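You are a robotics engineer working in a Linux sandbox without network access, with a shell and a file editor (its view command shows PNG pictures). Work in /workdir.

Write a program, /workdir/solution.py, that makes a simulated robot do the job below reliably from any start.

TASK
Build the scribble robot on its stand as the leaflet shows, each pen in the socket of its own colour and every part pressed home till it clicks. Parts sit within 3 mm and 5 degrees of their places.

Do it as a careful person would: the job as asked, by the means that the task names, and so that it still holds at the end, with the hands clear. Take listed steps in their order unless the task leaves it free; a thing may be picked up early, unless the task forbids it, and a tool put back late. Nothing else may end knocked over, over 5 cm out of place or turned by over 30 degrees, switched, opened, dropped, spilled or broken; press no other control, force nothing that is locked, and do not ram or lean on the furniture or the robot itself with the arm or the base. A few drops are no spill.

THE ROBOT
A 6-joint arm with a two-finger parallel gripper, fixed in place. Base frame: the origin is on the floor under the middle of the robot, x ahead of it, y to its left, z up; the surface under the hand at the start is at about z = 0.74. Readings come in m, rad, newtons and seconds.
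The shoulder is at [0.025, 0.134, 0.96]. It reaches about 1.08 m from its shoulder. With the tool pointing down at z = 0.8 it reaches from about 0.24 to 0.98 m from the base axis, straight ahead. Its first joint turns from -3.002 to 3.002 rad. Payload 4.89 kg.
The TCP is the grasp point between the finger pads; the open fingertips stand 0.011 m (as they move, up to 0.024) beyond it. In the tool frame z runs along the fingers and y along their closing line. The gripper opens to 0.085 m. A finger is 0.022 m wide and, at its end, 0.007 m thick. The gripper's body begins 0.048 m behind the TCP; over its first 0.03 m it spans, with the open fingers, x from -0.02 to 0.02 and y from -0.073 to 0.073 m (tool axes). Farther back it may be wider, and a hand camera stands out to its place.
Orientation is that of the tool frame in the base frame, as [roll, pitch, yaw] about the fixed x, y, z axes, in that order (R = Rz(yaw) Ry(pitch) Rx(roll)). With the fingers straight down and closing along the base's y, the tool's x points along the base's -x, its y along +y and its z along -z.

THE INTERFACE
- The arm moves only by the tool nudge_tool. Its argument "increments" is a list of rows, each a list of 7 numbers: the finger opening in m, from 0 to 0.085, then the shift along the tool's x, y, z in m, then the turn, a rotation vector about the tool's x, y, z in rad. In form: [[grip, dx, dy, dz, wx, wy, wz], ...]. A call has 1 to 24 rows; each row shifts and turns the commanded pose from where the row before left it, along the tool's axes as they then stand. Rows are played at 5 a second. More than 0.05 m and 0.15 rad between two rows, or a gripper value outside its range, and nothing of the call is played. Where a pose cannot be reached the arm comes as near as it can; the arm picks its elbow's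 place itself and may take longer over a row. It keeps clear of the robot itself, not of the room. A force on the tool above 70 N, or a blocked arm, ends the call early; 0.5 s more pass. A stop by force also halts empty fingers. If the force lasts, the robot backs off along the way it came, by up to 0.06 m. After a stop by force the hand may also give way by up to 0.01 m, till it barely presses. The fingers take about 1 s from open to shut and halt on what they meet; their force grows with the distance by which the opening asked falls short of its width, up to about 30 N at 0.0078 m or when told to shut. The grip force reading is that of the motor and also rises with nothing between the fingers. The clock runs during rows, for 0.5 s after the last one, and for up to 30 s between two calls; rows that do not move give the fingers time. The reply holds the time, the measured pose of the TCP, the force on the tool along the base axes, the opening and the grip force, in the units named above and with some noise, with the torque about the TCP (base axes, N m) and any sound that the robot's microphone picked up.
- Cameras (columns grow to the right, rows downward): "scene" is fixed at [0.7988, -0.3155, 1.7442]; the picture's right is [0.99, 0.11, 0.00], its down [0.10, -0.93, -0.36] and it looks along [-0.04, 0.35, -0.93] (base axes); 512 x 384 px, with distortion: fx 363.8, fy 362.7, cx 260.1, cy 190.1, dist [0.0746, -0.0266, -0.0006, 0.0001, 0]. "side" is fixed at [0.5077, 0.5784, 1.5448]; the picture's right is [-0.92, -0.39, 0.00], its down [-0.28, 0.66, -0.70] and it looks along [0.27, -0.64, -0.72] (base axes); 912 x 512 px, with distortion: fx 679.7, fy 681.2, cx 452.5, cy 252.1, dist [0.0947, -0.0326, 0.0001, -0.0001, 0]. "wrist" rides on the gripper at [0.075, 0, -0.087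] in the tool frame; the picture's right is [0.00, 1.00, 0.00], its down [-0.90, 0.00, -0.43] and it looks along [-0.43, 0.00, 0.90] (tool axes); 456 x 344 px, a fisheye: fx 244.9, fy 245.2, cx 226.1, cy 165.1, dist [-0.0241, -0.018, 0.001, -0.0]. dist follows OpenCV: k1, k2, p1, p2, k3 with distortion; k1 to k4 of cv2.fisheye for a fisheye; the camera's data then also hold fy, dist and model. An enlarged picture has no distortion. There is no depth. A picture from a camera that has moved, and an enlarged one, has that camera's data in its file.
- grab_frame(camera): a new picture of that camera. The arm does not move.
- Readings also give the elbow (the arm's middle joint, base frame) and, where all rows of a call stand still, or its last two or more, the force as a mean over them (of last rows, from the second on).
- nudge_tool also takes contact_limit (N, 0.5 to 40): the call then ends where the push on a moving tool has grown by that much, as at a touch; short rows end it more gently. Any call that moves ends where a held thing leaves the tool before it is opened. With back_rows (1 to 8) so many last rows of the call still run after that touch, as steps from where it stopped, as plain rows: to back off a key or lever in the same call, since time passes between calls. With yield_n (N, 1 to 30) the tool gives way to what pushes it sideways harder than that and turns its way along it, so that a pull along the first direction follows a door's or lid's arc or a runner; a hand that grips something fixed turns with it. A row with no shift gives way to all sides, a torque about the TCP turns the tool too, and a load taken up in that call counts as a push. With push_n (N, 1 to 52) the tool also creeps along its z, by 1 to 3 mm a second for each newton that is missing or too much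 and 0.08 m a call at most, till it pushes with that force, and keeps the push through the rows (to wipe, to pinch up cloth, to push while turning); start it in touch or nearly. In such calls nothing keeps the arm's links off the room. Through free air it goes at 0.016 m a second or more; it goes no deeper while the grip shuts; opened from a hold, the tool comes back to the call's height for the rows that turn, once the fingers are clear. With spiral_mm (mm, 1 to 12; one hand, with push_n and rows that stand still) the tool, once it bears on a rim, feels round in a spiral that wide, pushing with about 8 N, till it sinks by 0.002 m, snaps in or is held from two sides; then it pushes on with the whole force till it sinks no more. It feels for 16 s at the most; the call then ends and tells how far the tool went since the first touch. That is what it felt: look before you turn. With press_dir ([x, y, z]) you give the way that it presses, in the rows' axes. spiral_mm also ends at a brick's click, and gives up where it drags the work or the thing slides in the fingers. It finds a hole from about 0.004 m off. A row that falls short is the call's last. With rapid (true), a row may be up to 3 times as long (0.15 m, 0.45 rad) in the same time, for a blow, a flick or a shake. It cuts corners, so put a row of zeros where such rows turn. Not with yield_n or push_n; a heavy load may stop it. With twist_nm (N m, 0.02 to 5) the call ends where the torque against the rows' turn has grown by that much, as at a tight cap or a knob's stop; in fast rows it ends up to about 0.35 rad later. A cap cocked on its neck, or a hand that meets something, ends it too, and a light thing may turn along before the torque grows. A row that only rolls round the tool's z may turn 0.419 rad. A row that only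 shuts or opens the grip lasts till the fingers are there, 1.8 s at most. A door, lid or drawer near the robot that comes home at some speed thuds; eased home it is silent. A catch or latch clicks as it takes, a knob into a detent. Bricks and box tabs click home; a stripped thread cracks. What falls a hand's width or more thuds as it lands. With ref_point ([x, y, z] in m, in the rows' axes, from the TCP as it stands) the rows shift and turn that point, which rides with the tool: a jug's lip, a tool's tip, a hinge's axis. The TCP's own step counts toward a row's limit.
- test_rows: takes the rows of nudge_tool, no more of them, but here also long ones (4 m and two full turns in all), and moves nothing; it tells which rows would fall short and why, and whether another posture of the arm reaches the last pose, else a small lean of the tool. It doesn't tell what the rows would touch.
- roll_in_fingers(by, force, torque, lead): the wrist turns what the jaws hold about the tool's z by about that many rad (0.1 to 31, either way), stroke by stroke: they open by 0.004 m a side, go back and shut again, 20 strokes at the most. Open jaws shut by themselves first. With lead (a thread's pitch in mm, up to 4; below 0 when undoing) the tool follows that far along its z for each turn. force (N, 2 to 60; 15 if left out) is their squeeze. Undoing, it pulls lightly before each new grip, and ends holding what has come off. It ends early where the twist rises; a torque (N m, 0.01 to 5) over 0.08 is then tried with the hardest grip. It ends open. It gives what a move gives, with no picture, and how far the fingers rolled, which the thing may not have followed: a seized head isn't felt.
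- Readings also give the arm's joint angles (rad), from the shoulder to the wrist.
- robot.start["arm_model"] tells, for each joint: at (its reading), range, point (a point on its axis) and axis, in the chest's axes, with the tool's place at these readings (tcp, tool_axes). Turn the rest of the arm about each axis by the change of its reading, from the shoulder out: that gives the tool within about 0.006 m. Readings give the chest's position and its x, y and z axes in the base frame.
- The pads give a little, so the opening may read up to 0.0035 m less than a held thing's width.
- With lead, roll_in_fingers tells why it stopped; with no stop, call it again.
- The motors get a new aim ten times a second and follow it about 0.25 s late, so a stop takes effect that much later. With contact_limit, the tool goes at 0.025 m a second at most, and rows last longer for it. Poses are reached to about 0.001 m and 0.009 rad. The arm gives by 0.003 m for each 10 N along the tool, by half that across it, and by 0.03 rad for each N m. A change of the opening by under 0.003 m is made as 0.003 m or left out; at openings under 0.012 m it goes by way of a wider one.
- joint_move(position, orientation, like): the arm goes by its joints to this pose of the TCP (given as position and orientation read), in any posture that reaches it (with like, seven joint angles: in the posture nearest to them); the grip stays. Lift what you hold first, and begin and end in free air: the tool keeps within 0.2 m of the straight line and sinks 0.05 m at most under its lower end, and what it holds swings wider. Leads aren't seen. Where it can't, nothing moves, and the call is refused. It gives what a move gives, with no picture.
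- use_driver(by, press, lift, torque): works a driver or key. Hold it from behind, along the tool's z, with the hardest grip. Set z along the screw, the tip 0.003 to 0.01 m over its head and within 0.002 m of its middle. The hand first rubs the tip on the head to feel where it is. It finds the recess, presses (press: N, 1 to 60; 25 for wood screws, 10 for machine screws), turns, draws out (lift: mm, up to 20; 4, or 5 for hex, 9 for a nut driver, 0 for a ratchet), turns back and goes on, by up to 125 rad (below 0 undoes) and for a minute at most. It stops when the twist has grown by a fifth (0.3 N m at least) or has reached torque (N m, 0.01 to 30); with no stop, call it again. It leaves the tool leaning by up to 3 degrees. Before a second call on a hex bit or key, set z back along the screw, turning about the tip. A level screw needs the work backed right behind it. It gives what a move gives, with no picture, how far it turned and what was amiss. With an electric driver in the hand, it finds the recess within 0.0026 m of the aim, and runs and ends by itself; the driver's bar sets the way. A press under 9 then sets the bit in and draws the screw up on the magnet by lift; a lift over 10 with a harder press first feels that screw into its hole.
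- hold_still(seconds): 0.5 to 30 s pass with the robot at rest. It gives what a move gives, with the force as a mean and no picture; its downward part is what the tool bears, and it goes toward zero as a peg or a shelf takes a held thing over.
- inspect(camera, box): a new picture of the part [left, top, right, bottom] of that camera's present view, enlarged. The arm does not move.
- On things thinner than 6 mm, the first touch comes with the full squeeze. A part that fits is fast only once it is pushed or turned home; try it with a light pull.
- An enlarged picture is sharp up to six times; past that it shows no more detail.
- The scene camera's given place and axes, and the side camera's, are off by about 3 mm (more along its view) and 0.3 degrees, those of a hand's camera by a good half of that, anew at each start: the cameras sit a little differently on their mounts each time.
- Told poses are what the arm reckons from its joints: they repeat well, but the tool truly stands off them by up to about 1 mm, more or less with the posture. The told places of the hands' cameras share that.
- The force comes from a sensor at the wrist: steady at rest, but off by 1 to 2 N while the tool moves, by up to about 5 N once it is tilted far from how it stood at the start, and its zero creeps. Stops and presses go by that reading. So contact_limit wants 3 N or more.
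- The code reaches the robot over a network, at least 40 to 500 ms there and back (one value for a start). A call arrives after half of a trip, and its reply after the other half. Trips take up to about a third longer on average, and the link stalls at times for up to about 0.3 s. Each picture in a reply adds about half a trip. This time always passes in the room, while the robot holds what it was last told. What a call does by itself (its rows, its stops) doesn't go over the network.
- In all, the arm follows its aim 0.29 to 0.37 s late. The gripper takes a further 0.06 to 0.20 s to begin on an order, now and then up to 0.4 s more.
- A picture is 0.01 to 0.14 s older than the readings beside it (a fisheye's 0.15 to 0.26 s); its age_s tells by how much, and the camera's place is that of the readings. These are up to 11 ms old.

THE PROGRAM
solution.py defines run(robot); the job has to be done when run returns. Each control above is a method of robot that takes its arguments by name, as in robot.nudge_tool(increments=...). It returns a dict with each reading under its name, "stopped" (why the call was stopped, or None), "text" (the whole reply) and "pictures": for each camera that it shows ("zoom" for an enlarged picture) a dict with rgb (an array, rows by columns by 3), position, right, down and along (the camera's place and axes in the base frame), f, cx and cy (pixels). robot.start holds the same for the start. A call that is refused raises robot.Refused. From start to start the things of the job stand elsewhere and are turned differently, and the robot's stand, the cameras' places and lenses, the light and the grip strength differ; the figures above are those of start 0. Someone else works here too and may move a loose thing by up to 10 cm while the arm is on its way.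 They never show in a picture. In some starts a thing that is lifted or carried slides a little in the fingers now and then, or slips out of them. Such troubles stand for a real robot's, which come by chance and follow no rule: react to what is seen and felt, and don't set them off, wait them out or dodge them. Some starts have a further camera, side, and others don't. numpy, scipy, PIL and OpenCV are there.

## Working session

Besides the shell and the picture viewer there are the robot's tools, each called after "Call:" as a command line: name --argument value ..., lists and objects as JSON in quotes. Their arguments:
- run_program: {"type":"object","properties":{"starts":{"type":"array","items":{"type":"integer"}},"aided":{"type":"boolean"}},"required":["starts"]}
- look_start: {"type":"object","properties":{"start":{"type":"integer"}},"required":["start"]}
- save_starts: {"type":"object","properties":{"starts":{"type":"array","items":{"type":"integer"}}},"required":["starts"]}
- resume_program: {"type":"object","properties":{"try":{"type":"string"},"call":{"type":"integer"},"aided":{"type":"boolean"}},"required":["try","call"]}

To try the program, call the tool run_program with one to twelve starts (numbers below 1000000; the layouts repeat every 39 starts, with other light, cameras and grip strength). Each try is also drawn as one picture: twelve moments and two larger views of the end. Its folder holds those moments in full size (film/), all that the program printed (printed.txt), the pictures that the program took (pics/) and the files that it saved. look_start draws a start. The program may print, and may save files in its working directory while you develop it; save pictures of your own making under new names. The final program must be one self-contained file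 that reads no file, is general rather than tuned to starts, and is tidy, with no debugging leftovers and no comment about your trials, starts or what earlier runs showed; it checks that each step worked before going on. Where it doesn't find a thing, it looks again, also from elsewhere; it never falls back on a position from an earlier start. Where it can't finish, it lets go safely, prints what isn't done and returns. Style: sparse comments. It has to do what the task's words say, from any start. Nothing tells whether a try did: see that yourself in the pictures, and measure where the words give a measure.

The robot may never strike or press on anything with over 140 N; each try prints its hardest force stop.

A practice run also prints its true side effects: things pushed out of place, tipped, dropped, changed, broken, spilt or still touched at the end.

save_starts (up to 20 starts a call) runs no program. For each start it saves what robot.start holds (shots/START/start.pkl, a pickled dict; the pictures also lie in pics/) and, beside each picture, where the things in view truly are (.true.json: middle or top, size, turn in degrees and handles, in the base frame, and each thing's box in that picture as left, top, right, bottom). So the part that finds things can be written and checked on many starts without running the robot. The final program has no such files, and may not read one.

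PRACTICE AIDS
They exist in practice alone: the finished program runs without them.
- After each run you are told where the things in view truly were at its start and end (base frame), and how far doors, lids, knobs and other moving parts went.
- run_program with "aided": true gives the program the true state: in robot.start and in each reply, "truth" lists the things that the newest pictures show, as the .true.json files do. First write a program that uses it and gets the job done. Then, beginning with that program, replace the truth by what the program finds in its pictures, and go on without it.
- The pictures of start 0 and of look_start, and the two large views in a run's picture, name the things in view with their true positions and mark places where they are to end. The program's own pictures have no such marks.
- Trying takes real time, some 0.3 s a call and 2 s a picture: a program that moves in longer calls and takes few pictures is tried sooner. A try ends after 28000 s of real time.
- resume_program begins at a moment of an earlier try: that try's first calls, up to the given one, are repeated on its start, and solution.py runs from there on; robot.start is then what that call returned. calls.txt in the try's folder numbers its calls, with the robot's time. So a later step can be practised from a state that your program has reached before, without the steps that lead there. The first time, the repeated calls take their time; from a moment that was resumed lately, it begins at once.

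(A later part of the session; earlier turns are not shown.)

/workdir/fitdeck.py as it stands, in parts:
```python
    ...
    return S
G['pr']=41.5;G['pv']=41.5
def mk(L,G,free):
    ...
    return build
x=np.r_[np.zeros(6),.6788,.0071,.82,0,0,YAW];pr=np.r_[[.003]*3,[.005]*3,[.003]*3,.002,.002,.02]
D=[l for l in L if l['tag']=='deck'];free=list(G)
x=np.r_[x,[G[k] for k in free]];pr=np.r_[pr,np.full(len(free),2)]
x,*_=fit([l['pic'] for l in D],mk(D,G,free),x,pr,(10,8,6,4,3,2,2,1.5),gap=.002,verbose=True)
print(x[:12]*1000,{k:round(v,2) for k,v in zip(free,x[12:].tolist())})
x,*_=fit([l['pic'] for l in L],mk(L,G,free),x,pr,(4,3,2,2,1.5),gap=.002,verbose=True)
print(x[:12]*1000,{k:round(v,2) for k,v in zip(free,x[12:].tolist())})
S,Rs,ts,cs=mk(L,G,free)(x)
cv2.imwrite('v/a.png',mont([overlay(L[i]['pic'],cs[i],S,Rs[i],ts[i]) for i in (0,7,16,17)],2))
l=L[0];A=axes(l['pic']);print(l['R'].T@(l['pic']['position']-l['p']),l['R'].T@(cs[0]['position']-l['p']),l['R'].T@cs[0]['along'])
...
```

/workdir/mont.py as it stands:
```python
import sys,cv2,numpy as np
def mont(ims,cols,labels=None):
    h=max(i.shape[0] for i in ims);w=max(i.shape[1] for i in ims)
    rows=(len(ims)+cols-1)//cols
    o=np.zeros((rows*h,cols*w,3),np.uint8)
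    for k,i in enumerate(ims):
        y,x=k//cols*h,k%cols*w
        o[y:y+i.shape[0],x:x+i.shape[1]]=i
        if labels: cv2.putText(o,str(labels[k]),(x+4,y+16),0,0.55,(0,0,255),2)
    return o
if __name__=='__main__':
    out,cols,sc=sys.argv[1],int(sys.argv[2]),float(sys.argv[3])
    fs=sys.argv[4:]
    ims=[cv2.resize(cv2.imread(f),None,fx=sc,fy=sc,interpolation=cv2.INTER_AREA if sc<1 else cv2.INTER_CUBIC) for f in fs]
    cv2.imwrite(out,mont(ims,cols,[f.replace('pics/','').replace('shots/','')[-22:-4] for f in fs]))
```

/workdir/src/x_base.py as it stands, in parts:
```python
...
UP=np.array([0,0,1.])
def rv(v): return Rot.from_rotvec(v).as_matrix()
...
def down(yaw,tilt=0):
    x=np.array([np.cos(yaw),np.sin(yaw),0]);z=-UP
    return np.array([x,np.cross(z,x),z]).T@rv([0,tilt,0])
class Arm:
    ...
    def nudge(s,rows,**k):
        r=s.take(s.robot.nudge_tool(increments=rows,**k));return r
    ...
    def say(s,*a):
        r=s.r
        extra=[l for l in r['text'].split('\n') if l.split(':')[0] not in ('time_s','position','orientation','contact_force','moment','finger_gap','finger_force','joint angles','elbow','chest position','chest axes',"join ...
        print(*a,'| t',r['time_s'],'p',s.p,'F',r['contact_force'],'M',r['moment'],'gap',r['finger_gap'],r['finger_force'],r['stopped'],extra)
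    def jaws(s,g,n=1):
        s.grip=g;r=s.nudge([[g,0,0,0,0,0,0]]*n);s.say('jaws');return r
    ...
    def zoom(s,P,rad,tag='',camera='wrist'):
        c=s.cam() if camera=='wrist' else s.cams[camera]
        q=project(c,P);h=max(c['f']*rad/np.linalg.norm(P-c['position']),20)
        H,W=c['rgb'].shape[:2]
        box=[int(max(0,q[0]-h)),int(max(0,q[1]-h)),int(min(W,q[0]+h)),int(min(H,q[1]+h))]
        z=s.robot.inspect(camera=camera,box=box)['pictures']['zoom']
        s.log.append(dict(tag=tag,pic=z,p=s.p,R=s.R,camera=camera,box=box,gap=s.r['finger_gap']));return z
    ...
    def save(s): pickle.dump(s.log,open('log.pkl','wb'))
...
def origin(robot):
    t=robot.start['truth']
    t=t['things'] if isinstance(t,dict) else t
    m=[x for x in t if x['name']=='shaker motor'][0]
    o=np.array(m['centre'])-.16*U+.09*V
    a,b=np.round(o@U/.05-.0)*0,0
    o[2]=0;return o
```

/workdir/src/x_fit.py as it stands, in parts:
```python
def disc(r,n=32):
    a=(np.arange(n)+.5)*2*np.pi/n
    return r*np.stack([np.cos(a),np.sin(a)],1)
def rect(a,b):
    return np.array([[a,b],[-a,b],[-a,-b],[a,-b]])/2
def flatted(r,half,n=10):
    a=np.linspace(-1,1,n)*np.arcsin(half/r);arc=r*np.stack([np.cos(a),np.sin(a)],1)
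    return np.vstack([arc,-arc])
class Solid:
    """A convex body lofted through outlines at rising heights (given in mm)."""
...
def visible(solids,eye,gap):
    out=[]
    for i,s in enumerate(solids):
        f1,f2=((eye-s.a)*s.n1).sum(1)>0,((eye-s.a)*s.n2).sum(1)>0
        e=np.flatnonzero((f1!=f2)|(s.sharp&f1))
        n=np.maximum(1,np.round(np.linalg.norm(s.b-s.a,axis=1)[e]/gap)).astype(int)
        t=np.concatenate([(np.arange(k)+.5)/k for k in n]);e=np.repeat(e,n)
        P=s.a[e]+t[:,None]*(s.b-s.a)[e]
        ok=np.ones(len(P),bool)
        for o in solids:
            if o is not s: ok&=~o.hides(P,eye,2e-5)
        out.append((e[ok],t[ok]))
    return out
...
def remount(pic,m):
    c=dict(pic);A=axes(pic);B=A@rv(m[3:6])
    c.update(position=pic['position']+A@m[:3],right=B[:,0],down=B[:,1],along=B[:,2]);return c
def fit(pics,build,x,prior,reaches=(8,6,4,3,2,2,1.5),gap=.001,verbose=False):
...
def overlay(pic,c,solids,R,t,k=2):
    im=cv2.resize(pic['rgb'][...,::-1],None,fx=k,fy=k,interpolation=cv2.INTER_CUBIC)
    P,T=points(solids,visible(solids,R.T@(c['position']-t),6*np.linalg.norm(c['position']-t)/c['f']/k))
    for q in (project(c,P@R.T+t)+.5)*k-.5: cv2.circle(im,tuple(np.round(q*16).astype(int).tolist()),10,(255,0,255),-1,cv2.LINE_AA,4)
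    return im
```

```bash
cd /workdir; cut -c1-150 runs/007_start24/printed.txt | tr -s ' '
```

```text
 cmd [680. 0. 950.] got [679.7 -0.8 950.2] err [-0.3 -0.8 0.2] [ 1. -1. -0.] [3.14, 0.0, 2.356] [-0.22, 0.36, 0.0, 1.648, 2.007, 1.569, 0.565]
x cmd [680.25 0. 950. ] got [679.9 -0.6 950.5] err [-0.4 -0.6 0.5] [-0. -3. -2.] [3.14, 0.002, 2.354] [-0.218, 0.36, 0.0, 1.648, 2.011, 1.571, 
x cmd [680.5 0. 950. ] got [679.9 -0.6 950.5] err [-0.6 -0.6 0.5] [-0. -3. -2.] [3.14, 0.002, 2.354] [-0.218, 0.36, 0.0, 1.648, 2.011, 1.571, 0.5
x cmd [680.75 0. 950. ] got [681.1 -0.3 950.6] err [ 0.3 -0.3 0.6] [-0. -3. -2.] [3.14, 0.002, 2.354] [-0.218, 0.361, 0.0, 1.644, 2.009, 1.571,
x cmd [681. 0. 950.] got [681. -0.3 950.6] err [ 0. -0.3 0.6] [-0. -3. -2.] [3.14, 0.002, 2.354] [-0.218, 0.361, 0.0, 1.644, 2.009, 1.571, 0.569
x cmd [681.25 0. 950. ] got [681. -0.3 950.6] err [-0.2 -0.3 0.6] [-0. -3. -2.] [3.14, 0.002, 2.354] [-0.218, 0.361, 0.0, 1.644, 2.009, 1.571,
x cmd [681.5 0. 950. ] got [681. -0.3 950.6] err [-0.5 -0.3 0.6] [-0. -3. -2.] [3.14, 0.002, 2.354] [-0.218, 0.361, 0.0, 1.644, 2.009, 1.571, 0.
x cmd [681.75 0. 950. ] got [681. -0.3 950.6] err [-0.8 -0.3 0.6] [-0. -3. -2.] [3.14, 0.002, 2.354] [-0.218, 0.361, 0.0, 1.644, 2.009, 1.571,
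x cmd [682. 0. 950.] got [682.1 -0.6 950.5] err [ 0.1 -0.6 0.5] [-0. -3. -2.] [3.14, 0.002, 2.354] [-0.218, 0.363, 0.0, 1.641, 2.007, 1.571, 0.569
x cmd [682.25 0. 950. ] got [682.1 -0.6 950.5] err [-0.1 -0.6 0.5] [-0. -3. -2.] [3.14, 0.002, 2.354] [-0.218, 0.363, 0.0, 1.641, 2.007, 1.571,
x cmd [682.5 0. 950. ] got [682.1 -0.6 950.5] err [-0.4 -0.6 0.5] [-0. -3. -2.] [3.14, 0.002, 2.354] [-0.218, 0.363, 0.0, 1.641, 2.007, 1.571, 0.
x cmd [682.75 0. 950. ] got [682.7 0.2 950.5] err [-0.1 0.2 0.5] [-0. -3. -2.] [3.14, 0.002, 2.354] [-0.216, 0.365, 0.0, 1.641, 2.007, 1.571,
x cmd [683. 0. 950.] got [683.5 -0.2 950.6] err [ 0.5 -0.2 0.6] [-0. -3. -2.] [3.14, 0.002, 2.354] [-0.216, 0.367, 0.0, 1.637, 2.007, 1.571, 0.571
x cmd [683.25 0. 950. ] got [683.5 -0.1 950.7] err [ 0.2 -0.1 0.7] [-0. -3. -2.] [3.14, 0.002, 2.354] [-0.216, 0.367, 0.0, 1.637, 2.007, 1.571,
x cmd [683.5 0. 950. ] got [683.5 -0.1 950.6] err [ 0. -0.1 0.6] [-0. -3. -2.] [3.14, 0.002, 2.354] [-0.216, 0.367, 0.0, 1.637, 2.007, 1.571, 0.
x cmd [683.75 0. 950. ] got [683.5 -0.2 950.6] err [-0.3 -0.2 0.6] [-0. -3. -2.] [3.14, 0.002, 2.354] [-0.216, 0.367, 0.0, 1.637, 2.007, 1.571,
x cmd [684. 0. 950.] got [684.4 -0.6 950.6] err [ 0.4 -0.6 0.6] [-0. -3. -2.] [3.14, 0.002, 2.354] [-0.218, 0.368, 0.0, 1.634, 2.005, 1.571, 0.569
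x cmd [683.75 0. 950. ] got [684.4 -0.6 950.7] err [ 0.6 -0.6 0.7] [-0. -3. -2.] [3.14, 0.002, 2.354] [-0.218, 0.368, 0.0, 1.634, 2.005, 1.571,
x cmd [683.5 0. 950. ] got [684.4 -0.6 950.6] err [ 0.9 -0.6 0.6] [-0. -3. -2.] [3.14, 0.002, 2.354] [-0.216, 0.368, 0.0, 1.634, 2.005, 1.571, 0.
x cmd [683.25 0. 950. ] got [683.4 -0.3 950.6] err [ 0.1 -0.3 0.6] [-0. -3. -2.] [3.14, 0.002, 2.354] [-0.216, 0.367, 0.0, 1.637, 2.007, 1.571,
x cmd [683. 0. 950.] got [683.4 -0.3 950.5] err [ 0.4 -0.3 0.5] [-0. -3. -2.] [3.14, 0.002, 2.354] [-0.216, 0.367, 0.0, 1.637, 2.007, 1.571, 0.571
x cmd [682.75 0. 950. ] got [683.4 -0.3 950.6] err [ 0.6 -0.3 0.6] [-0. -3. -2.] [3.14, 0.002, 2.354] [-0.216, 0.367, 0.0, 1.637, 2.007, 1.571,
x cmd [682.5 0. 950. ] got [683.4 -0.3 950.6] err [ 0.9 -0.3 0.6] [-0. -3. -2.] [3.14, 0.002, 2.354] [-0.216, 0.367, 0.0, 1.637, 2.007, 1.571, 0.
x cmd [682.25 0. 950. ] got [682.5 0.6 949.7] err [ 0.2 0.6 -0.3] [-0. -3. -2.] [3.14, 0.002, 2.354] [-0.216, 0.365, 0.0, 1.641, 2.009, 1.571,
x cmd [682. 0. 950.] got [682.1 -0.2 949.6] err [ 0.1 -0.2 -0.4] [-0. -3. -2.] [3.14, 0.002, 2.354] [-0.218, 0.365, 0.0, 1.642, 2.011, 1.571, 0.569
x cmd [681.75 0. 950. ] got [682.1 -0.2 949.5] err [ 0.3 -0.2 -0.5] [-0. -3. -2.] [3.14, 0.002, 2.354] [-0.218, 0.365, 0.0, 1.642, 2.011, 1.571,
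x cmd [681.5 0. 950. ] got [682.1 -0.2 949.5] err [ 0.6 -0.2 -0.5] [-0. -3. -2.] [3.14, 0.002, 2.354] [-0.218, 0.365, 0.0, 1.642, 2.011, 1.571, 0.
x cmd [681.25 0. 950. ] got [681.1 -0. 949.7] err [-0.1 -0. -0.3] [-0. -3. -2.] [3.14, 0.002, 2.354] [-0.218, 0.363, 0.0, 1.646, 2.011, 1.571,
x cmd [681. 0. 950.] got [681.1 -0. 949.6] err [ 0.1 -0. -0.4] [-0. -3. -2.] [3.14, 0.002, 2.354] [-0.218, 0.363, 0.0, 1.646, 2.011, 1.571, 0.569
x cmd [680.75 0. 950. ] got [681.1 -0. 949.7] err [ 0.3 -0. -0.3] [-0. -3. -2.] [3.14, 0.002, 2.354] [-0.218, 0.363, 0.0, 1.646, 2.011, 1.571,
x cmd [680.5 0. 950. ] got [681.1 -0. 949.7] err [ 0.6 -0. -0.3] [-0. -3. -2.] [3.14, 0.002, 2.354] [-0.218, 0.363, 0.0, 1.646, 2.011, 1.571, 0.
x cmd [680.25 0. 950. ] got [679.8 -0.3 949.6] err [-0.5 -0.3 -0.4] [-0. -3. -2.] [3.14, 0.002, 2.354] [-0.218, 0.36, 0.0, 1.649, 2.012, 1.571, 
x cmd [680. 0. 950.] got [679.8 -0.2 949.6] err [-0.2 -0.2 -0.4] [-0. -3. -2.] [3.14, 0.002, 2.354] [-0.218, 0.36, 0.0, 1.649, 2.012, 1.571, 0.569]
ry cmd [680. 0. 950.] got [679.8 -0.2 949.6] err [-0.2 -0.2 -0.4] [-2. -5. -2.] [3.14, 0.002, 2.354] [-0.218, 0.36, 0.0, 1.649, 2.012, 1.571, 0.569
ry cmd [680. 0. 950.] got [680. -0.3 949.7] err [ 0. -0.3 -0.3] [-1. -0. -1.] [-3.141, -0.005, 2.355] [-0.22, 0.363, 0.0, 1.642, 2.0, 1.569, 0.56
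ry cmd [680. 0. 950.] got [679.9 -0.3 949.6] err [-0.1 -0.3 -0.4] [-5. -1. -1.] [-3.139, -0.005, 2.355] [-0.22, 0.363, 0.0, 1.642, 2.0, 1.569, 0.56
ry cmd [680. 0. 950.] got [679.9 -0.2 949.6] err [-0.1 -0.2 -0.4] [-7. -3. -1.] [-3.139, -0.005, 2.355] [-0.22, 0.363, 0.0, 1.642, 2.0, 1.569, 0.56
ry cmd [680. 0. 950.] got [680. -0.3 949.6] err [ 0. -0.3 -0.4] [-3. 2. -2.] [-3.138, -0.014, 2.354] [-0.22, 0.367, 0.0, 1.635, 1.988, 1.566, 0.
ry cmd [680. 0. 950.] got [680. -0.3 949.7] err [ 0. -0.3 -0.3] [-5. -0. -2.] [-3.138, -0.014, 2.354] [-0.22, 0.367, 0.0, 1.635, 1.988, 1.566, 0.
ry cmd [680. 0. 950.] got [680. -0.3 949.6] err [ 0. -0.3 -0.4] [-7. -2. -2.] [-3.138, -0.014, 2.354] [-0.22, 0.367, 0.0, 1.635, 1.988, 1.566, 0.
ry cmd [680. 0. 950.] got [679.9 -0.3 949.6] err [-0.1 -0.3 -0.4] [ 3. 0. -2.] [3.14, -0.026, 2.354] [-0.225, 0.368, 0.0, 1.632, 1.979, 1.555, 0.5
ry cmd [680. 0. 950.] got [680. -0.2 949.7] err [ 0. -0.2 -0.3] [-1. -3. -1.] [3.14, -0.024, 2.355] [-0.225, 0.368, 0.0, 1.632, 1.979, 1.555, 0.5
ry cmd [680. 0. 950.] got [680. -0.2 949.7] err [ 0. -0.2 -0.3] [-3. -5. -1.] [3.14, -0.024, 2.355] [-0.225, 0.368, 0.0, 1.632, 1.979, 1.555, 0.5
ry cmd [680. 0. 950.] got [680. -0.2 949.7] err [ 0. -0.2 -0.3] [-1. -3. -1.] [3.14, -0.024, 2.355] [-0.225, 0.368, 0.0, 1.632, 1.979, 1.555, 0.5
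ry cmd [680. 0. 950.] got [680. -0.2 949.7] err [ 0. -0.2 -0.3] [ 1. -1. -1.] [3.14, -0.024, 2.355] [-0.225, 0.368, 0.0, 1.632, 1.979, 1.555, 0.5
ry cmd [680. 0. 950.] got [680. -0.2 949.7] err [ 0. -0.2 -0.3] [ 3. 1. -1.] [3.14, -0.024, 2.355] [-0.225, 0.368, 0.0, 1.632, 1.979, 1.555, 0.5
ry cmd [680. 0. 950.] got [680. 0.2 949.9] err [ 0. 0.2 -0.1] [-3. -0. -2.] [-3.14, -0.016, 2.354] [-0.22, 0.367, 0.0, 1.635, 1.986, 1.566, 0.5
ry cmd [680. 0. 950.] got [679.9 0.1 949.8] err [-0.1 0.1 -0.2] [-0. 2. -2.] [-3.14, -0.016, 2.354] [-0.22, 0.367, 0.0, 1.634, 1.986, 1.564, 0.5
ry cmd [680. 0. 950.] got [680. 0.1 949.8] err [ 0. 0.1 -0.2] [ 2. 4. -2.] [-3.14, -0.016, 2.354] [-0.22, 0.367, 0.0, 1.634, 1.986, 1.564, 0.5
ry cmd [680. 0. 950.] got [679.9 0.2 949.9] err [-0.1 0.2 -0.1] [-1. -2. -1.] [3.141, -0.007, 2.355] [-0.22, 0.363, 0.0, 1.642, 1.998, 1.566, 0.5
ry cmd [680. 0. 950.] got [679.9 0.2 949.8] err [-0.1 0.2 -0.2] [ 3. 2. -1.] [3.141, -0.009, 2.355] [-0.22, 0.363, 0.0, 1.642, 1.998, 1.566, 0.5
ry cmd [680. 0. 950.] got [679.9 0.2 949.8] err [-0.1 0.2 -0.2] [ 5. 4. -1.] [3.141, -0.009, 2.355] [-0.22, 0.363, 0.0, 1.642, 1.998, 1.566, 0.5
ry cmd [680. 0. 950.] got [679.6 0.3 949.7] err [-0.4 0.3 -0.3] [ 3. -3. -2.] [3.138, 0.0, 2.354] [-0.218, 0.36, 0.0, 1.649, 2.011, 1.569, 0.569]
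away cmd [681.89 -1.98 959.62] got [681.3 -1.9 959.5] err [-0.6 0.1 -0.1] [ 3. -3. -2.] [3.138, 0.0, 2.354] [-0.222, 0.353, 0.0, 1.63, 1.986, 1.567
back cmd [680. 0. 950.] got [680.1 0.2 949.7] err [ 0.1 0.2 -0.3] [ 3. -3. -2.] [3.138, 0.0, 2.354] [-0.218, 0.36, 0.0, 1.648, 2.009, 1.569, 0.56
away cmd [681.6 -8.18 955.52] got [681.6 -8.2 955.7] err [-0. -0. 0.2] [ 3. -3. -2.] [3.138, 0.0, 2.354] [-0.232, 0.358, 0.0, 1.635, 1.997, 1.56
back cmd [680. 0. 950.] got [679.9 -0. 950.2] err [-0.1 -0. 0.2] [ 3. -3. -2.] [3.138, 0.0, 2.354] [-0.218, 0.36, 0.0, 1.648, 2.011, 1.569, 0.56
away cmd [687.42 5.39 946. ] got [687.9 5.3 945.8] err [ 0.5 -0.1 -0.2] [ 1. -1. -2.] [3.14, 0.0, 2.354] [-0.208, 0.382, 0.0, 1.628, 2.011, 1.569
back cmd [680. 0. 950.] got [680. -0.2 950.1] err [ 0. -0.2 0.1] [ 3. -3. -2.] [3.138, 0.0, 2.354] [-0.22, 0.36, 0.0, 1.648, 2.011, 1.567, 0.567
away cmd [671.03 -4.42 950.29] got [670.9 -4.8 950. ] err [-0.1 -0.4 -0.3] [ 3. -3. -2.] [3.138, 0.0, 2.354] [-0.23, 0.339, 0.0, 1.677, 2.019, 1.567
back cmd [680. 0. 950.] got [679.6 0.2 949.7] err [-0.4 0.2 -0.3] [ 3. -3. -2.] [3.138, 0.0, 2.354] [-0.218, 0.36, 0.0, 1.649, 2.011, 1.569, 0.56
away cmd [671.22 -0.83 945.29] got [671.1 -1.3 945.3] err [-0.1 -0.5 0. ] [ 3. -3. -2.] [3.138, 0.0, 2.354] [-0.225, 0.344, 0.0, 1.682, 2.03, 1.567
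back cmd [680. 0. 950.] got [680. 0.3 950.1] err [0. 0.3 0.1] [ 1. -1. -2.] [3.14, 0.0, 2.354] [-0.218, 0.36, 0.0, 1.648, 2.009, 1.569, 0.569]
away cmd [672.42 -5.64 946.72] got [672.5 -5.6 946.7] err [ 0.1 0. -0. ] [ 3. -3. -2.] [3.138, 0.0, 2.354] [-0.23, 0.346, 0.0, 1.677, 2.026, 1.567
back cmd [680. 0. 950.] got [679.7 -0.2 949.7] err [-0.3 -0.2 -0.3] [ 3. -3. -2.] [3.138, 0.0, 2.354] [-0.22, 0.36, 0.0, 1.649, 2.011, 1.569, 0.567
away cmd [683.65 9.24 948.86] got [683.6 9. 949. ] err [-0. -0.2 0.1] [ 1. -1. -2.] [3.14, 0.0, 2.354] [-0.202, 0.368, 0.0, 1.637, 2.009, 1.569
back cmd [680. 0. 950.] got [679.8 0. 950.2] err [-0.2 0. 0.2] [ 3. -3. -2.] [3.138, 0.0, 2.354] [-0.22, 0.36, 0.0, 1.649, 2.011, 1.567, 0.567
away cmd [688.76 -4.26 952.25] got [688.4 -4.5 952.1] err [-0.4 -0.2 -0.2] [ 3. -3. -2.] [3.138, 0.0, 2.354] [-0.223, 0.377, 0.0, 1.618, 1.995, 1.56
back cmd [680. 0. 950.] got [680. -0.1 950.2] err [ 0. -0.1 0.2] [ 3. -3. -2.] [3.138, 0.0, 2.354] [-0.218, 0.36, 0.0, 1.648, 2.009, 1.569, 0.56
up cmd [680. 0. 960.] got [679.8 0.1 959.6] err [-0.2 0.1 -0.4] [ 3. -3. -2.] [3.138, 0.0, 2.354] [-0.218, 0.351, 0.0, 1.634, 1.988, 1.569, 0.569
down cmd [680. 0. 950.] got [680. -0. 950.4] err [ 0. -0. 0.4] [ 3. -3. -2.] [3.138, 0.0, 2.354] [-0.218, 0.36, 0.0, 1.648, 2.009, 1.569, 0.56
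up cmd [680.25 0. 960. ] got [679.9 0.1 959.9] err [-0.4 0.1 -0.1] [ 3. -3. -2.] [3.138, 0.0, 2.354] [-0.218, 0.349, 0.0, 1.635, 1.986, 1.569,
down cmd [680.25 0. 950. ] got [679.9 0.1 950.2] err [-0.4 0.1 0.2] [ 3. -3. -2.] [3.138, 0.0, 2.354] [-0.218, 0.36, 0.0, 1.648, 2.009, 1.569
up cmd [680.5 0. 960. ] got [680.1 0.3 959.9] err [-0.4 0.3 -0.1] [ 3. -3. -2.] [3.138, 0.0, 2.354] [-0.218, 0.349, 0.0, 1.635, 1.986, 1.569, 0.
down cmd [680.5 0. 950. ] got [680.2 0.1 950.5] err [-0.3 0.1 0.5] [ 3. -3. -2.] [3.138, 0.0, 2.354] [-0.218, 0.36, 0.0, 1.646, 2.007, 1.569, 0
up cmd [680.75 0. 960. ] got [680.5 -0.1 959.9] err [-0.3 -0.1 -0.1] [ 3. -3. -2.] [3.138, 0.0, 2.354] [-0.218, 0.351, 0.0, 1.632, 1.986, 1.569,
down cmd [680.75 0. 950. ] got [680.5 -0.1 950.1] err [-0.3 -0.1 0.1] [ 3. -3. -2.] [3.138, 0.0, 2.354] [-0.218, 0.361, 0.0, 1.646, 2.009, 1.56
```

```bash
cd /workdir; sed -i 's/o.hides(P,eye,2e-5)/o.hides(P,eye)/' src/x_fit.py
python3 - <<'E'
s=open('fitdeck.py').read()
s=s.replace("G['pr']=41.5;G['pv']=41.5","G.update({'R': 75, 'th': 10, 'pr': 42., 'pR': 10.5, 'pi': 7.3, 'ph': 11.5, 'lu': 54, 'lR': 7., 'li': 4.2, 'lh': 11.5, 'sv': -52, 'su': 7, 'sR': 6.96, 'si': 3.46, 'sh': 11.33, 'ma': 25.83, 'mb': 20.84, 'mw': 1.24, 'mh': 13.36, 'bv': 50.05, 'ba': 32.27, 'bb': 23.3, 'bw': 1.29, 'bh': 20.42, 'pv': 42.06})")
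s=s.replace(".6788,.0071,.82,",".6797,.0073,.824,").replace("(10,8,6,4,3,2,2,1.5)","(4,3,2,2,1.5)").replace("(4,3,2,2,1.5),gap=.002,verbose=True)\nprint(x[:12]*1000,{k:round(v,2) for k,v in zip(free,x[12:].tolist())})\nS","(8,6,4,4),gap=.002,verbose=True)\nprint(x[:12]*1000,{k:round(v,2) for k,v in zip(free,x[12:].tolist())})\nS")
s=s[:s.index('l=L[0]')]+'''
pickle.dump(x,open('deckfit.pkl','wb'))
'''
open('fitdeck.py','w').write(s)
E
python3 fitdeck.py
cat > fitparts.py <<'E'
exec(open('src/x_base.py').read());exec(open('src/x_fit.py').read())
from mont import mont
LL=pickle.load(open('runs/005_start24/log.pkl','rb'))
xd=pickle.load(open('deckfit.pkl','rb'))
def cyl(r,z0,z1,c=0,at=(0,0),**k):
    return Solid([(z0,disc(r)),(z1-c,disc(r))]+([(z1,disc(r-c))] if c else []),at,**k)
def box(a,b,z0,z1,c=0,at=(0,0),**k):
    return Solid([(z0,rect(a,b)),(z1-c,rect(a,b))]+([(z1,rect(a-2*c,b-2*c))] if c else []),at,**k)
M={
'motor':((.16,-.09),dict(r=10,h=7.5,top=25,c=.8,br=3,bt=26.5,st=34,hx=6.2),lambda g:[Solid([(0,flatted(g['r'],g['h'])),(g['top']-g['c'],flatted(g['r'],g['h'])),(g['top'],flatted(g['r']-g['c'],g['h']-g['c']))],marks=[disc(1.1,12)+(g['hx'],0),disc(1.1,12)-(g['hx'],0)]),cyl(g['br'],g['top'],g['bt']),cyl(1,g['bt'],g['st'])]),
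'weight':((.231,-.09),dict(r=6,t=22,c=.8,x=18,R=6.5,T=20,C=.5,b0=4.6,b1=16,w=12,bt=19.5,z0=10,z1=11,z2=11),lambda g:[cyl(g['r'],g['z0'],g['t'],g['c']),cyl(g['R'],g['z1'],g['T'],g['C'],(g['x'],0)),box(g['b1']-g['b0'],g['w'],g['z2'],g['bt'],0,((g['b0']+g['b1'])/2,0))]),
'switch':((.24,.005),dict(a=26,b=16,z0=11,t=24,c=.8,r=4.5,T=28,C=.7),lambda g:[box(g['a'],g['b'],g['z0'],g['t'],g['c']),cyl(g['r'],g['t'],g['T'],g['C'])]),
'battery':((.165,0),dict(a=26.5,b=17.5,t=48,c=1),lambda g:[box(g['a'],g['b'],8,g['t'],g['c'])]),
'lamp':((-.165,-.07),dict(R=7,z0=10,z1=21,c=.5,r=6.2,z2=27,r3=5,z3=31,r4=2.5,t=34),lambda g:[cyl(g['R'],g['z0'],g['z1'],g['c']),Solid([(g['z1'],disc(g['r'])),(g['z2'],disc(g['r'])),(g['z3'],disc(g['r3'])),(g['t'],disc(g['r4']))])]),
'pen':((-.245,-.095),dict(R=8,z0=66,t=108,c=.7,r=5.8,HR=10.5,H=42,hr=6.5),lambda g:[cyl(g['R'],g['z0'],g['t'],g['c']),cyl(g['r'],g['H'],g['z0']),cyl(g['HR'],0,g['H'],marks=[disc(g['hr'])])]),
}
ims=[]
for nm,(uv,G,f) in M.items():
    L=[l for l in LL if l['tag']==nm];cams=[remount(l['pic'],xd[:6]) for l in L];free=list(G)
    def build(x):
        R=rv([x[3],x[4],0])@rv([0,0,x[5]]);return f(dict(zip(free,x[6:]))),[R]*3,[x[:3]]*3,cams
    p=xd[6:9]+uv[0]*U+uv[1]*V;p[2]=.765
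    x=np.r_[p,0,0,YAW,list(G.values())];pr=np.r_[.002,.002,.00001,.005,.005,.02,np.full(len(G),1.5)]
    x,o,e,w=fit([l['pic'] for l in L],build,x,pr,(14,12,10,8,6,4,3,3),gap=.0005)
    print(nm,(x[:3]-xd[6:9])@U*1000,(x[:3]-xd[6:9])@V*1000,x[3:6],{k:round(v,2) for k,v in zip(free,x[6:].tolist())},np.sqrt((w*e*e).sum()/w.sum()))
    S,Rs,ts,cs=build(x);ims+=[overlay(l['pic'],c,S,Rs[0],ts[0],1)[60:400,60:400] for l,c in zip(L,cs)]
cv2.imwrite('v/a.png',mont(ims,6))
E
python3 fitparts.py
```

```text
4 0.37870651233870495 0.8623334679047234
3 0.31420677159793503 0.8186826541359475
2 0.25272381001240757 0.6724738675958188
2 0.2529144202146384 0.6730909385375334
1.5 0.21148201083403076 0.547574702405053
[  -0.0252    1.1518   -0.9657    2.6864    0.0108   -0.4872  679.7141    7.3347  824.1272   -0.1894    0.5738 -784.3688] {'R': 75.36, 'th': 7.05, 'pr': 42.11, 'pR': 10.51, 'pi': 7.49, 'ph': 12.23, 'lu': 54.17, 'lR': 6.97, 'li': 4.17, 'lh': 11.18, 'sv': -52.14, 'su': 7.01, 'sR': 6.94, 'si': 3.41, 'sh': 11.28, 'ma': 25.84, 'mb': 20.83, 'mw': 1.25, 'mh': 13.19, 'bv': 50.11, 'ba': 32.29, 'bb': 23.26, 'bw': 1.29, 'bh': 20.21, 'pv': 42.13}
8 0.5698864518980465 0.4326250323918113
6 0.47776826163832153 0.43652626443324116
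4 0.39007796888878465 0.406114815417141
4 0.3909895375009147 0.4072532119043747
[   0.0704    0.44     -0.3935    0.3047   -0.3053    3.073   679.6849    7.3935  823.6448    0.9469    1.3201 -787.9413] {'R': 75.31, 'th': 2.36, 'pr': 42.11, 'pR': 10.5, 'pi': 7.51, 'ph': 12.16, 'lu': 54.15, 'lR': 6.99, 'li': 4.21, 'lh': 10.99, 'sv': -52.11, 'su': 7.03, 'sR': 6.97, 'si': 3.46, 'sh': 11.17, 'ma': 25.85, 'mb': 20.87, 'mw': 1.25, 'mh': 13.31, 'bv': 50.13, 'ba': 32.31, 'bb': 23.29, 'bw': 1.27, 'bh': 20.25, 'pv': 42.12}
motor 160.10725117866062 -89.69918853758203 [-0.0008  0.0061 -0.7778] {'r': 10.11, 'h': 7.56, 'top': 24.26, 'c': 0.8, 'br': 2.91, 'bt': 26.08, 'st': 33.33, 'hx': 6.29} 0.41608654618902957
weight 230.16874160645625 -89.48979518377715 [ 0.0007  0.0014 -0.7873] {'r': 6.07, 't': 20.28, 'c': 0.0, 'x': 18.12, 'R': 6.53, 'T': 20.56, 'C': -0.01, 'b0': 4.53, 'b1': 15.04, 'w': 12.06, 'bt': 18.99, 'z0': 9.17, 'z1': 10.12, 'z2': 11.46} 0.284479035021647
switch 239.5507776789296 5.152316365312541 [ 0.0013  0.0024 -0.7881] {'a': 26.1, 'b': 16.14, 'z0': 10.76, 't': 22.41, 'c': 0.0, 'r': 5.03, 'T': 27.38, 'C': 1.01} 0.2650618993646428
battery 164.70223740792028 0.04082549711568305 [ 0.002   0.0019 -0.7884] {'a': 26.46, 'b': 17.45, 't': 47.65, 'c': 1.21} 0.2605141662376333
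lamp -165.03526152759122 -70.26355470537642 [ 0.0047  0.0152 -0.787 ] {'R': 7.32, 'z0': 8.63, 'z1': 21.3, 'c': -0.01, 'r': 7.33, 'z2': 23.34, 'r3': 5.14, 'z3': 30.81, 'r4': 3.06, 't': 33.76} 0.4084404466888875
pen -245.0431168287314 -95.0854111644954 [ 0.0036  0.0088 -0.7844] {'R': 7.97, 'z0': 69.85, 't': 108.36, 'c': 0.76, 'r': 6.11, 'HR': 11.57, 'H': 41.39, 'hr': 6.93} 0.3601715636466873
```

View /workdir/v/a.png

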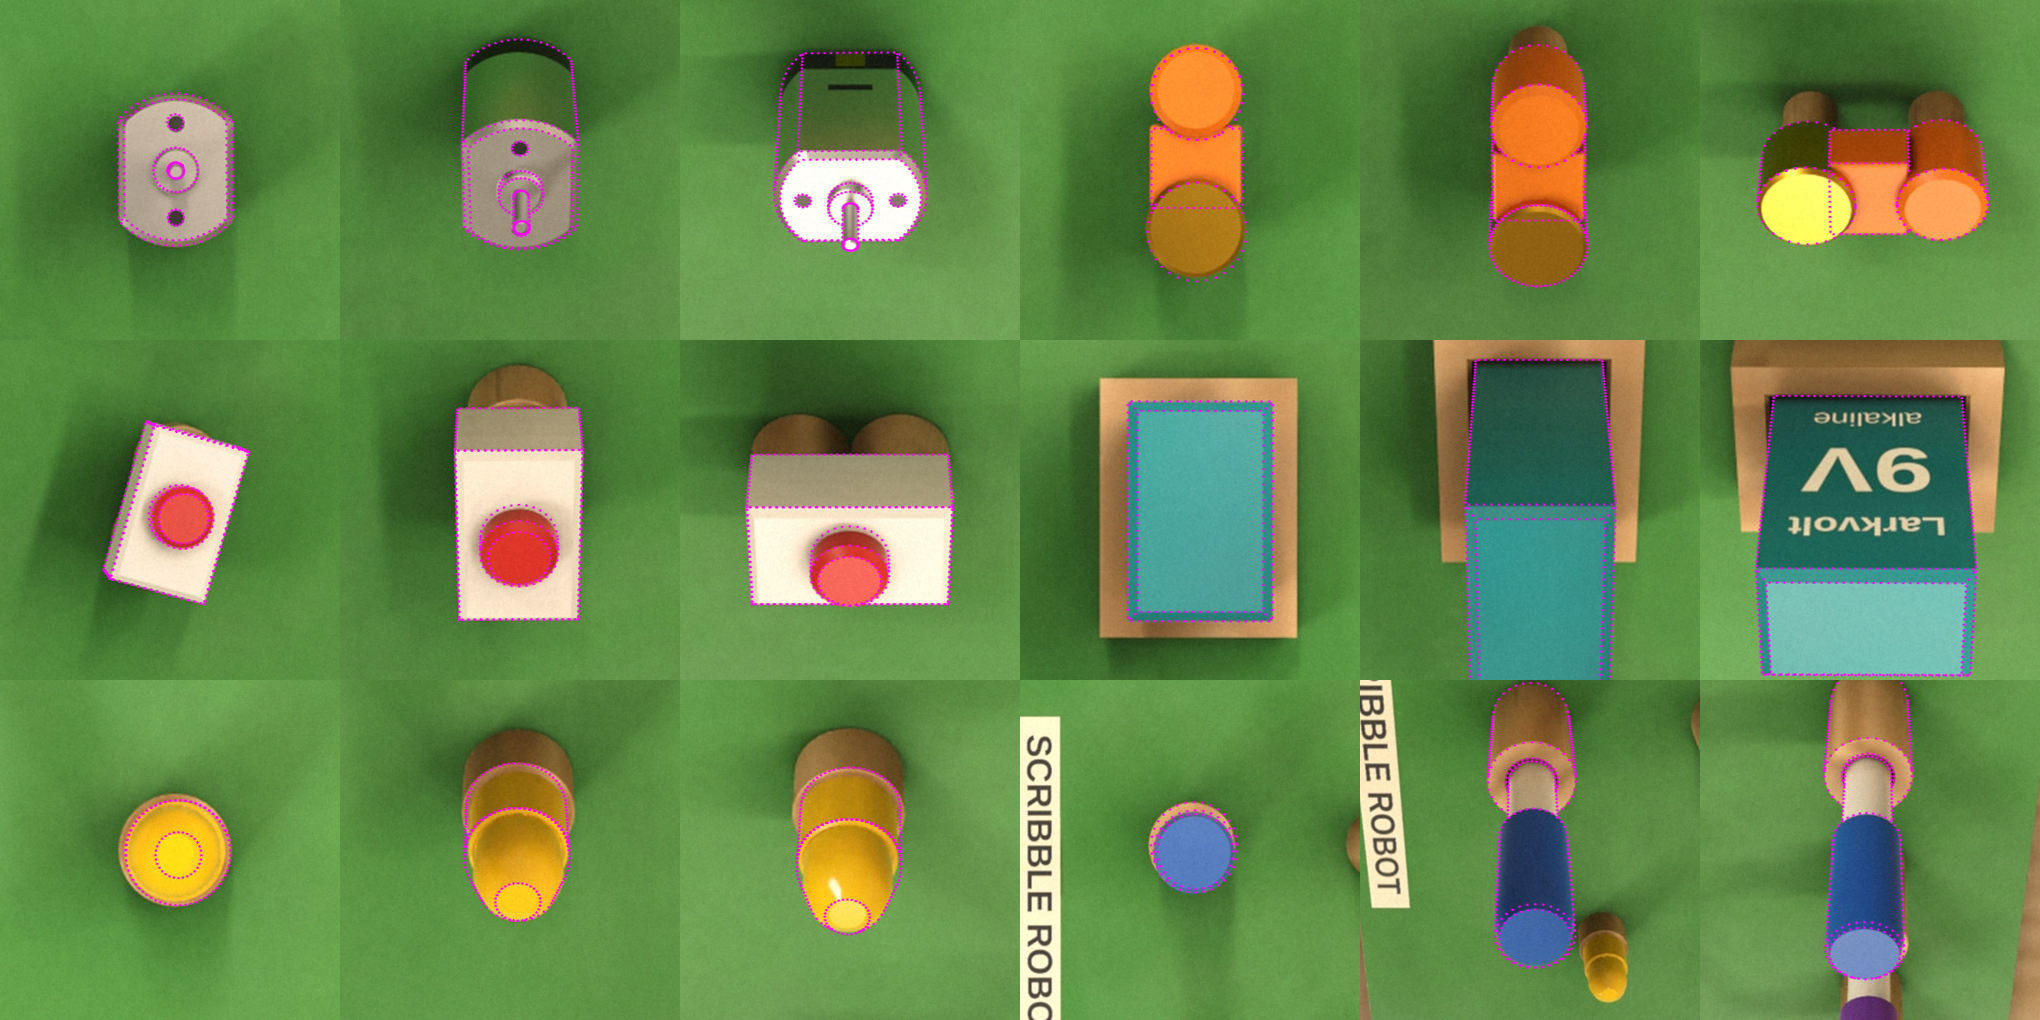

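```bash
cd /workdir; cat > src/x_arm2.py <<'E'
class Arm2(Arm):
    def __init__(s,robot):
        super().__init__(robot);s.cp,s.cR=s.p.copy(),s.R.copy()
    def go(s,p,R=None,step=.04,turn=.13,wait=0,tag='go',**k):
        p=np.array(p,float);R=s.cR if R is None else R
        w=Rot.from_matrix(s.cR.T@R).as_rotvec();d=p-s.cp
        n=int(max(1,np.ceil(np.linalg.norm(d)/step),np.ceil(np.linalg.norm(w)/turn)))
        rows=[[s.grip,*((s.cR@rv(w*i/n)).T@d/n).tolist(),*(w/n).tolist()] for i in range(n)]+[[s.grip,0,0,0,0,0,0]]*wait
        s.cp,s.cR=p,R
        for i in range(0,len(rows),24):
            r=s.nudge(rows[i:i+24],**k)
            if r['stopped']: s.sync();break
        s.say(tag,np.round((s.p-p)*1000,1),np.round(Rot.from_matrix(R.T@s.R).as_rotvec()*1000))
        return r
    def sync(s): s.cp,s.cR=s.p.copy(),s.R.copy()
E
cat > src/e4.py <<'E'
def run(robot):
    a=Arm2(robot);o=origin(robot);o=np.array([.6797,.0073,0])
    B=lambda u,v,z:o+(u*U+v*V+z*UP)/1000
    a.go(B(0,0,1000),down(np.pi*1.4));R=down(YAW);a.go(B(0,0,980),R)
    TIP=23.5
    jobs=[('motor',(160.1,-89.8),15.5,(0,0),824,13),('weight',(230.5,-89.8),11.5,(0,0),824+27-10,7),('switch',(239.7,5),13,(0,-52),824,10),('lamp',(-165,-70),11.5,(54,0),824+2,9),('lamp',(-165,0),11.5,(-54,0),826,9),('battery',(164.8,0),26,(0,50),824,20),
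          ('pen',(-245,-35),82,(-42,42),766,70),('pen',(-245,85),82,(42,42),766,70)]
    for nm,uv,tip,to,z0,depth in jobs:
        print('=====',nm)
        a.grip=.034
        a.go(B(*uv,960),R);a.go(B(*uv,765+tip+TIP+15),R);a.go(B(*uv,765+tip+TIP),R,contact_limit=6,wait=2)
        a.zoom(a.p-UP*.015,.03,nm+'0');a.jaws(0,2);a.zoom(a.p-UP*.015,.03,nm+'1')
        a.go(a.cp+UP*.02,R,step=.005);a.go(B(*uv,1000 if nm=='pen' else 930),R,wait=2)
        a.zoom(a.p-UP*(.04 if nm=='pen' else .015),.05 if nm=='pen' else .03,nm+'2')
        z=z0+tip+TIP
        a.go(B(*to,max(a.cp[2]*1000,z+depth+8)),R);a.go(B(*to,z+depth+6),R,wait=2)
        a.zoom(a.p-UP*(.06 if nm=='pen' else .025),.05 if nm=='pen' else .03,nm+'3');a.zoom(a.p-UP*(.06 if nm=='pen' else .025),.05,nm+'3s','side')
        a.go(B(*to,z-1),R,contact_limit=5,wait=0,tag='touch')
        print('height over seat',a.p[2]*1000-z)
        for i in range(9):
            a.go(a.cp-UP*.0015,wait=2,tag='push %.1f'%(a.p[2]*1000-z))
            if a.r['contact_force'][2]>35: break
        a.zoom(a.p-UP*.025,.03,nm+'4')
        a.go(a.p+UP*.0005,wait=1,tag='ease')
        a.jaws(.03,2);a.sync();a.go(a.cp+UP*.04,wait=2);a.zoom(B(*to,845),.04,nm+'5');a.go(B(*to,960),R)
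    a.save()
E
cat src/x_base.py src/x_arm2.py src/e4.py > solution.py
```

```text
(no output)
```

Call:
run_program --starts '[24]' --aided true

```text
start 24: the program ran to its end; ended at 291 s after 235 calls; force stops 0; side effects: none; picture: runs/008_start24/film.png
truly, at the start (base frame, m): red felt pen middle [0.524, 0.198, 0.819], turned -45.0 degrees; blue felt pen middle [0.439, 0.113, 0.819], turned -45.0 degrees; green felt pen middle [0.566, 0.24, 0.819], turned -45.0 degrees; purple felt pen middle [0.481, 0.155, 0.819], turned -45.0 degrees; shaker motor middle [0.728, -0.17, 0.782], turned -45.0 degrees; off-centre weight middle [0.784, -0.226, 0.781], turned -45.0 degrees; teal block battery middle [0.795, -0.11, 0.789], turned -45.0 degrees; plug-in switch middle [0.852, -0.159, 0.78], turned -45.0 degrees; plug-in lamp middle [0.513, 0.074, 0.783], turned -45.0 degrees; plug-in lamp middle [0.562, 0.124, 0.783], turned -45.0 degrees; round deck middle [0.679, 0.007, 0.829], turned -45.0 degrees; scribble robot board middle [0.672, 0.0, 0.782], turned -45.0 degrees
truly, at the end (base frame, m): red felt pen middle [0.524, 0.198, 0.819], turned -45.0 degrees; blue felt pen middle [0.439, 0.113, 0.819], turned -45.0 degrees; green felt pen middle [0.739, 0.006, 0.82], turned -45.0 degrees; purple felt pen middle [0.68, 0.066, 0.82], turned -46.0 degrees; shaker motor middle [0.68, 0.007, 0.841], turned -45.0 degrees; off-centre weight middle [0.686, 0.0, 0.857], turned -46.0 degrees; teal block battery middle [0.715, 0.042, 0.853], turned -46.0 degrees; plug-in switch middle [0.643, -0.03, 0.84], turned -45.0 degrees; plug-in lamp middle [0.718, -0.032, 0.842], turned -46.0 degrees; plug-in lamp middle [0.642, 0.045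, 0.842], turned -46.0 degrees; round deck middle [0.68, 0.007, 0.829], turned -45.0 degrees; scribble robot board middle [0.672, 0.0, 0.782], turned -45.0 degrees; scribble robot leaflet middle [0.935, 0.142, 0.873], turned -48.0 degrees
8734] F [0.2, 0.4, 0.9] M [-0.06, 0.0, 0.01] gap 0.016 29.8 stopped in row 2: the force on the tool changed by as much as was asked; the commanded pose now lies on the row's line, as far along as the tool got ["stopped in row 2: the force on the tool changed by as much as was asked; the commanded pose now lies on the row's line, as far along as the tool got"]
height over seat 1.8999999999999773
push 1.9 [0.1 0.  1.4] [0. 1. 0.] | t 273.8 p [0.7394 0.007  0.8733] F [-0.5, 0.3, 4.5] M [-0.03, 0.02, 0.01] gap 0.016 30.2 None ['mean force: [-0.49, 0.41, 4.07]']
push 1.8 [0.2 0.  2.8] [0. 1. 0.] | t 275.1 p [0.7395 0.007  0.8732] F [-0.9, 0.7, 6.2] M [-0.05, 0.06, 0.01] gap 0.016 29.6 None ['mean force: [-0.96, 0.51, 6.28]']
push 1.7 [ 0.2 -0.2  4.3] [ 4. -0. -0.] | t 276.6 p [0.7395 0.0068 0.8732] F [-0.6, 2.6, 8.4] M [0.04, 0.03, 0.01] gap 0.016 30.3 None ['mean force: [-0.56, 2.51, 8.5]']
push 1.7 [ 0.4 -0.1  5.7] [0. 0. 0.] | t 278.0 p [0.7397 0.0069 0.8731] F [-1.6, 0.8, 12.7] M [0.0, 0.19, 0.01] gap 0.016 29.7 None ['mean force: [-2.04, 0.95, 12.55]']
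push 1.6 [ 0.3 -0.3  7.1] [4. 0. 1.] | t 279.3 p [0.7396 0.0067 0.873 ] F [-1.9, 2.6, 14.3] M [0.08, 0.11, 0.01] gap 0.016 29.8 None ['mean force: [-1.8, 2.72, 14.66]']
push 1.5 [0.3 0.1 7.8] [-0.  1.  0.] | t 280.7 p [0.7396 0.0071 0.8722] F [-1.8, 3.2, 17.1] M [-0.05, 0.18, 0.0] gap 0.016 30.1 None ['mean force: [-1.83, 2.02, 16.77]', 'heard: snap']
push 0.7 [0.4 0.  9.2] [ 2.  1. -0.] | t 282.0 p [0.7397 0.007  0.8721] F [-2.5, 3.3, 18.8] M [-0.02, 0.16, -0.01] gap 0.016 30.0 None ['mean force: [-2.41, 3.12, 18.89]']
push 0.6 [ 0.4 -0.1 10.7] [ 4.  3. -0.] | t 283.4 p [0.7397 0.0069 0.8721] F [-1.6, 2.2, 22.2] M [0.03, 0.15, 0.01] gap 0.016 29.8 None ['mean force: [-1.56, 2.29, 22.55]']
push 0.6 [ 0.5 -0.2 12.2] [ 6.  5. -0.] | t 284.7 p [0.7398 0.0068 0.8721] F [-2.1, 2.4, 24.5] M [0.02, 0.12, 0.01] gap 0.016 30.1 None ['mean force: [-1.83, 2.35, 24.48]']
ease [ 0.1  0.1 -0.5] [ 3.  3. -0.] | t 286.1 p [0.7399 0.0069 0.8721] F [0.3, 0.5, 0.6] M [-0.06, -0.06, 0.0] gap 0.016 29.8 None []
jaws | t 287.7 p [0.7394 0.0061 0.8722] F [-0.1, 0.6, 0.5] M [-0.09, -0.01, 0.0] gap 0.0304 0.1 None ['mean force: [0.16, 0.66, 0.52]']
go [0.4 1.2 0.5] [0. 0. 0.] | t 289.2 p [0.7398 0.0073 0.9127] F [0.2, 0.4, -0.3] M [-0.05, 0.01, -0.01] gap 0.0304 0.1 None ['mean force: [-0.2, 0.21, -0.22]']
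go [0.4 1.3 0.6] [-8. -0.  1.] | t 290.6 p [0.7395 0.0086 0.9606] F [0.6, 0.4, 0.0] M [-0.07, 0.09, 0.0] gap 0.0304 0.1 None []
```

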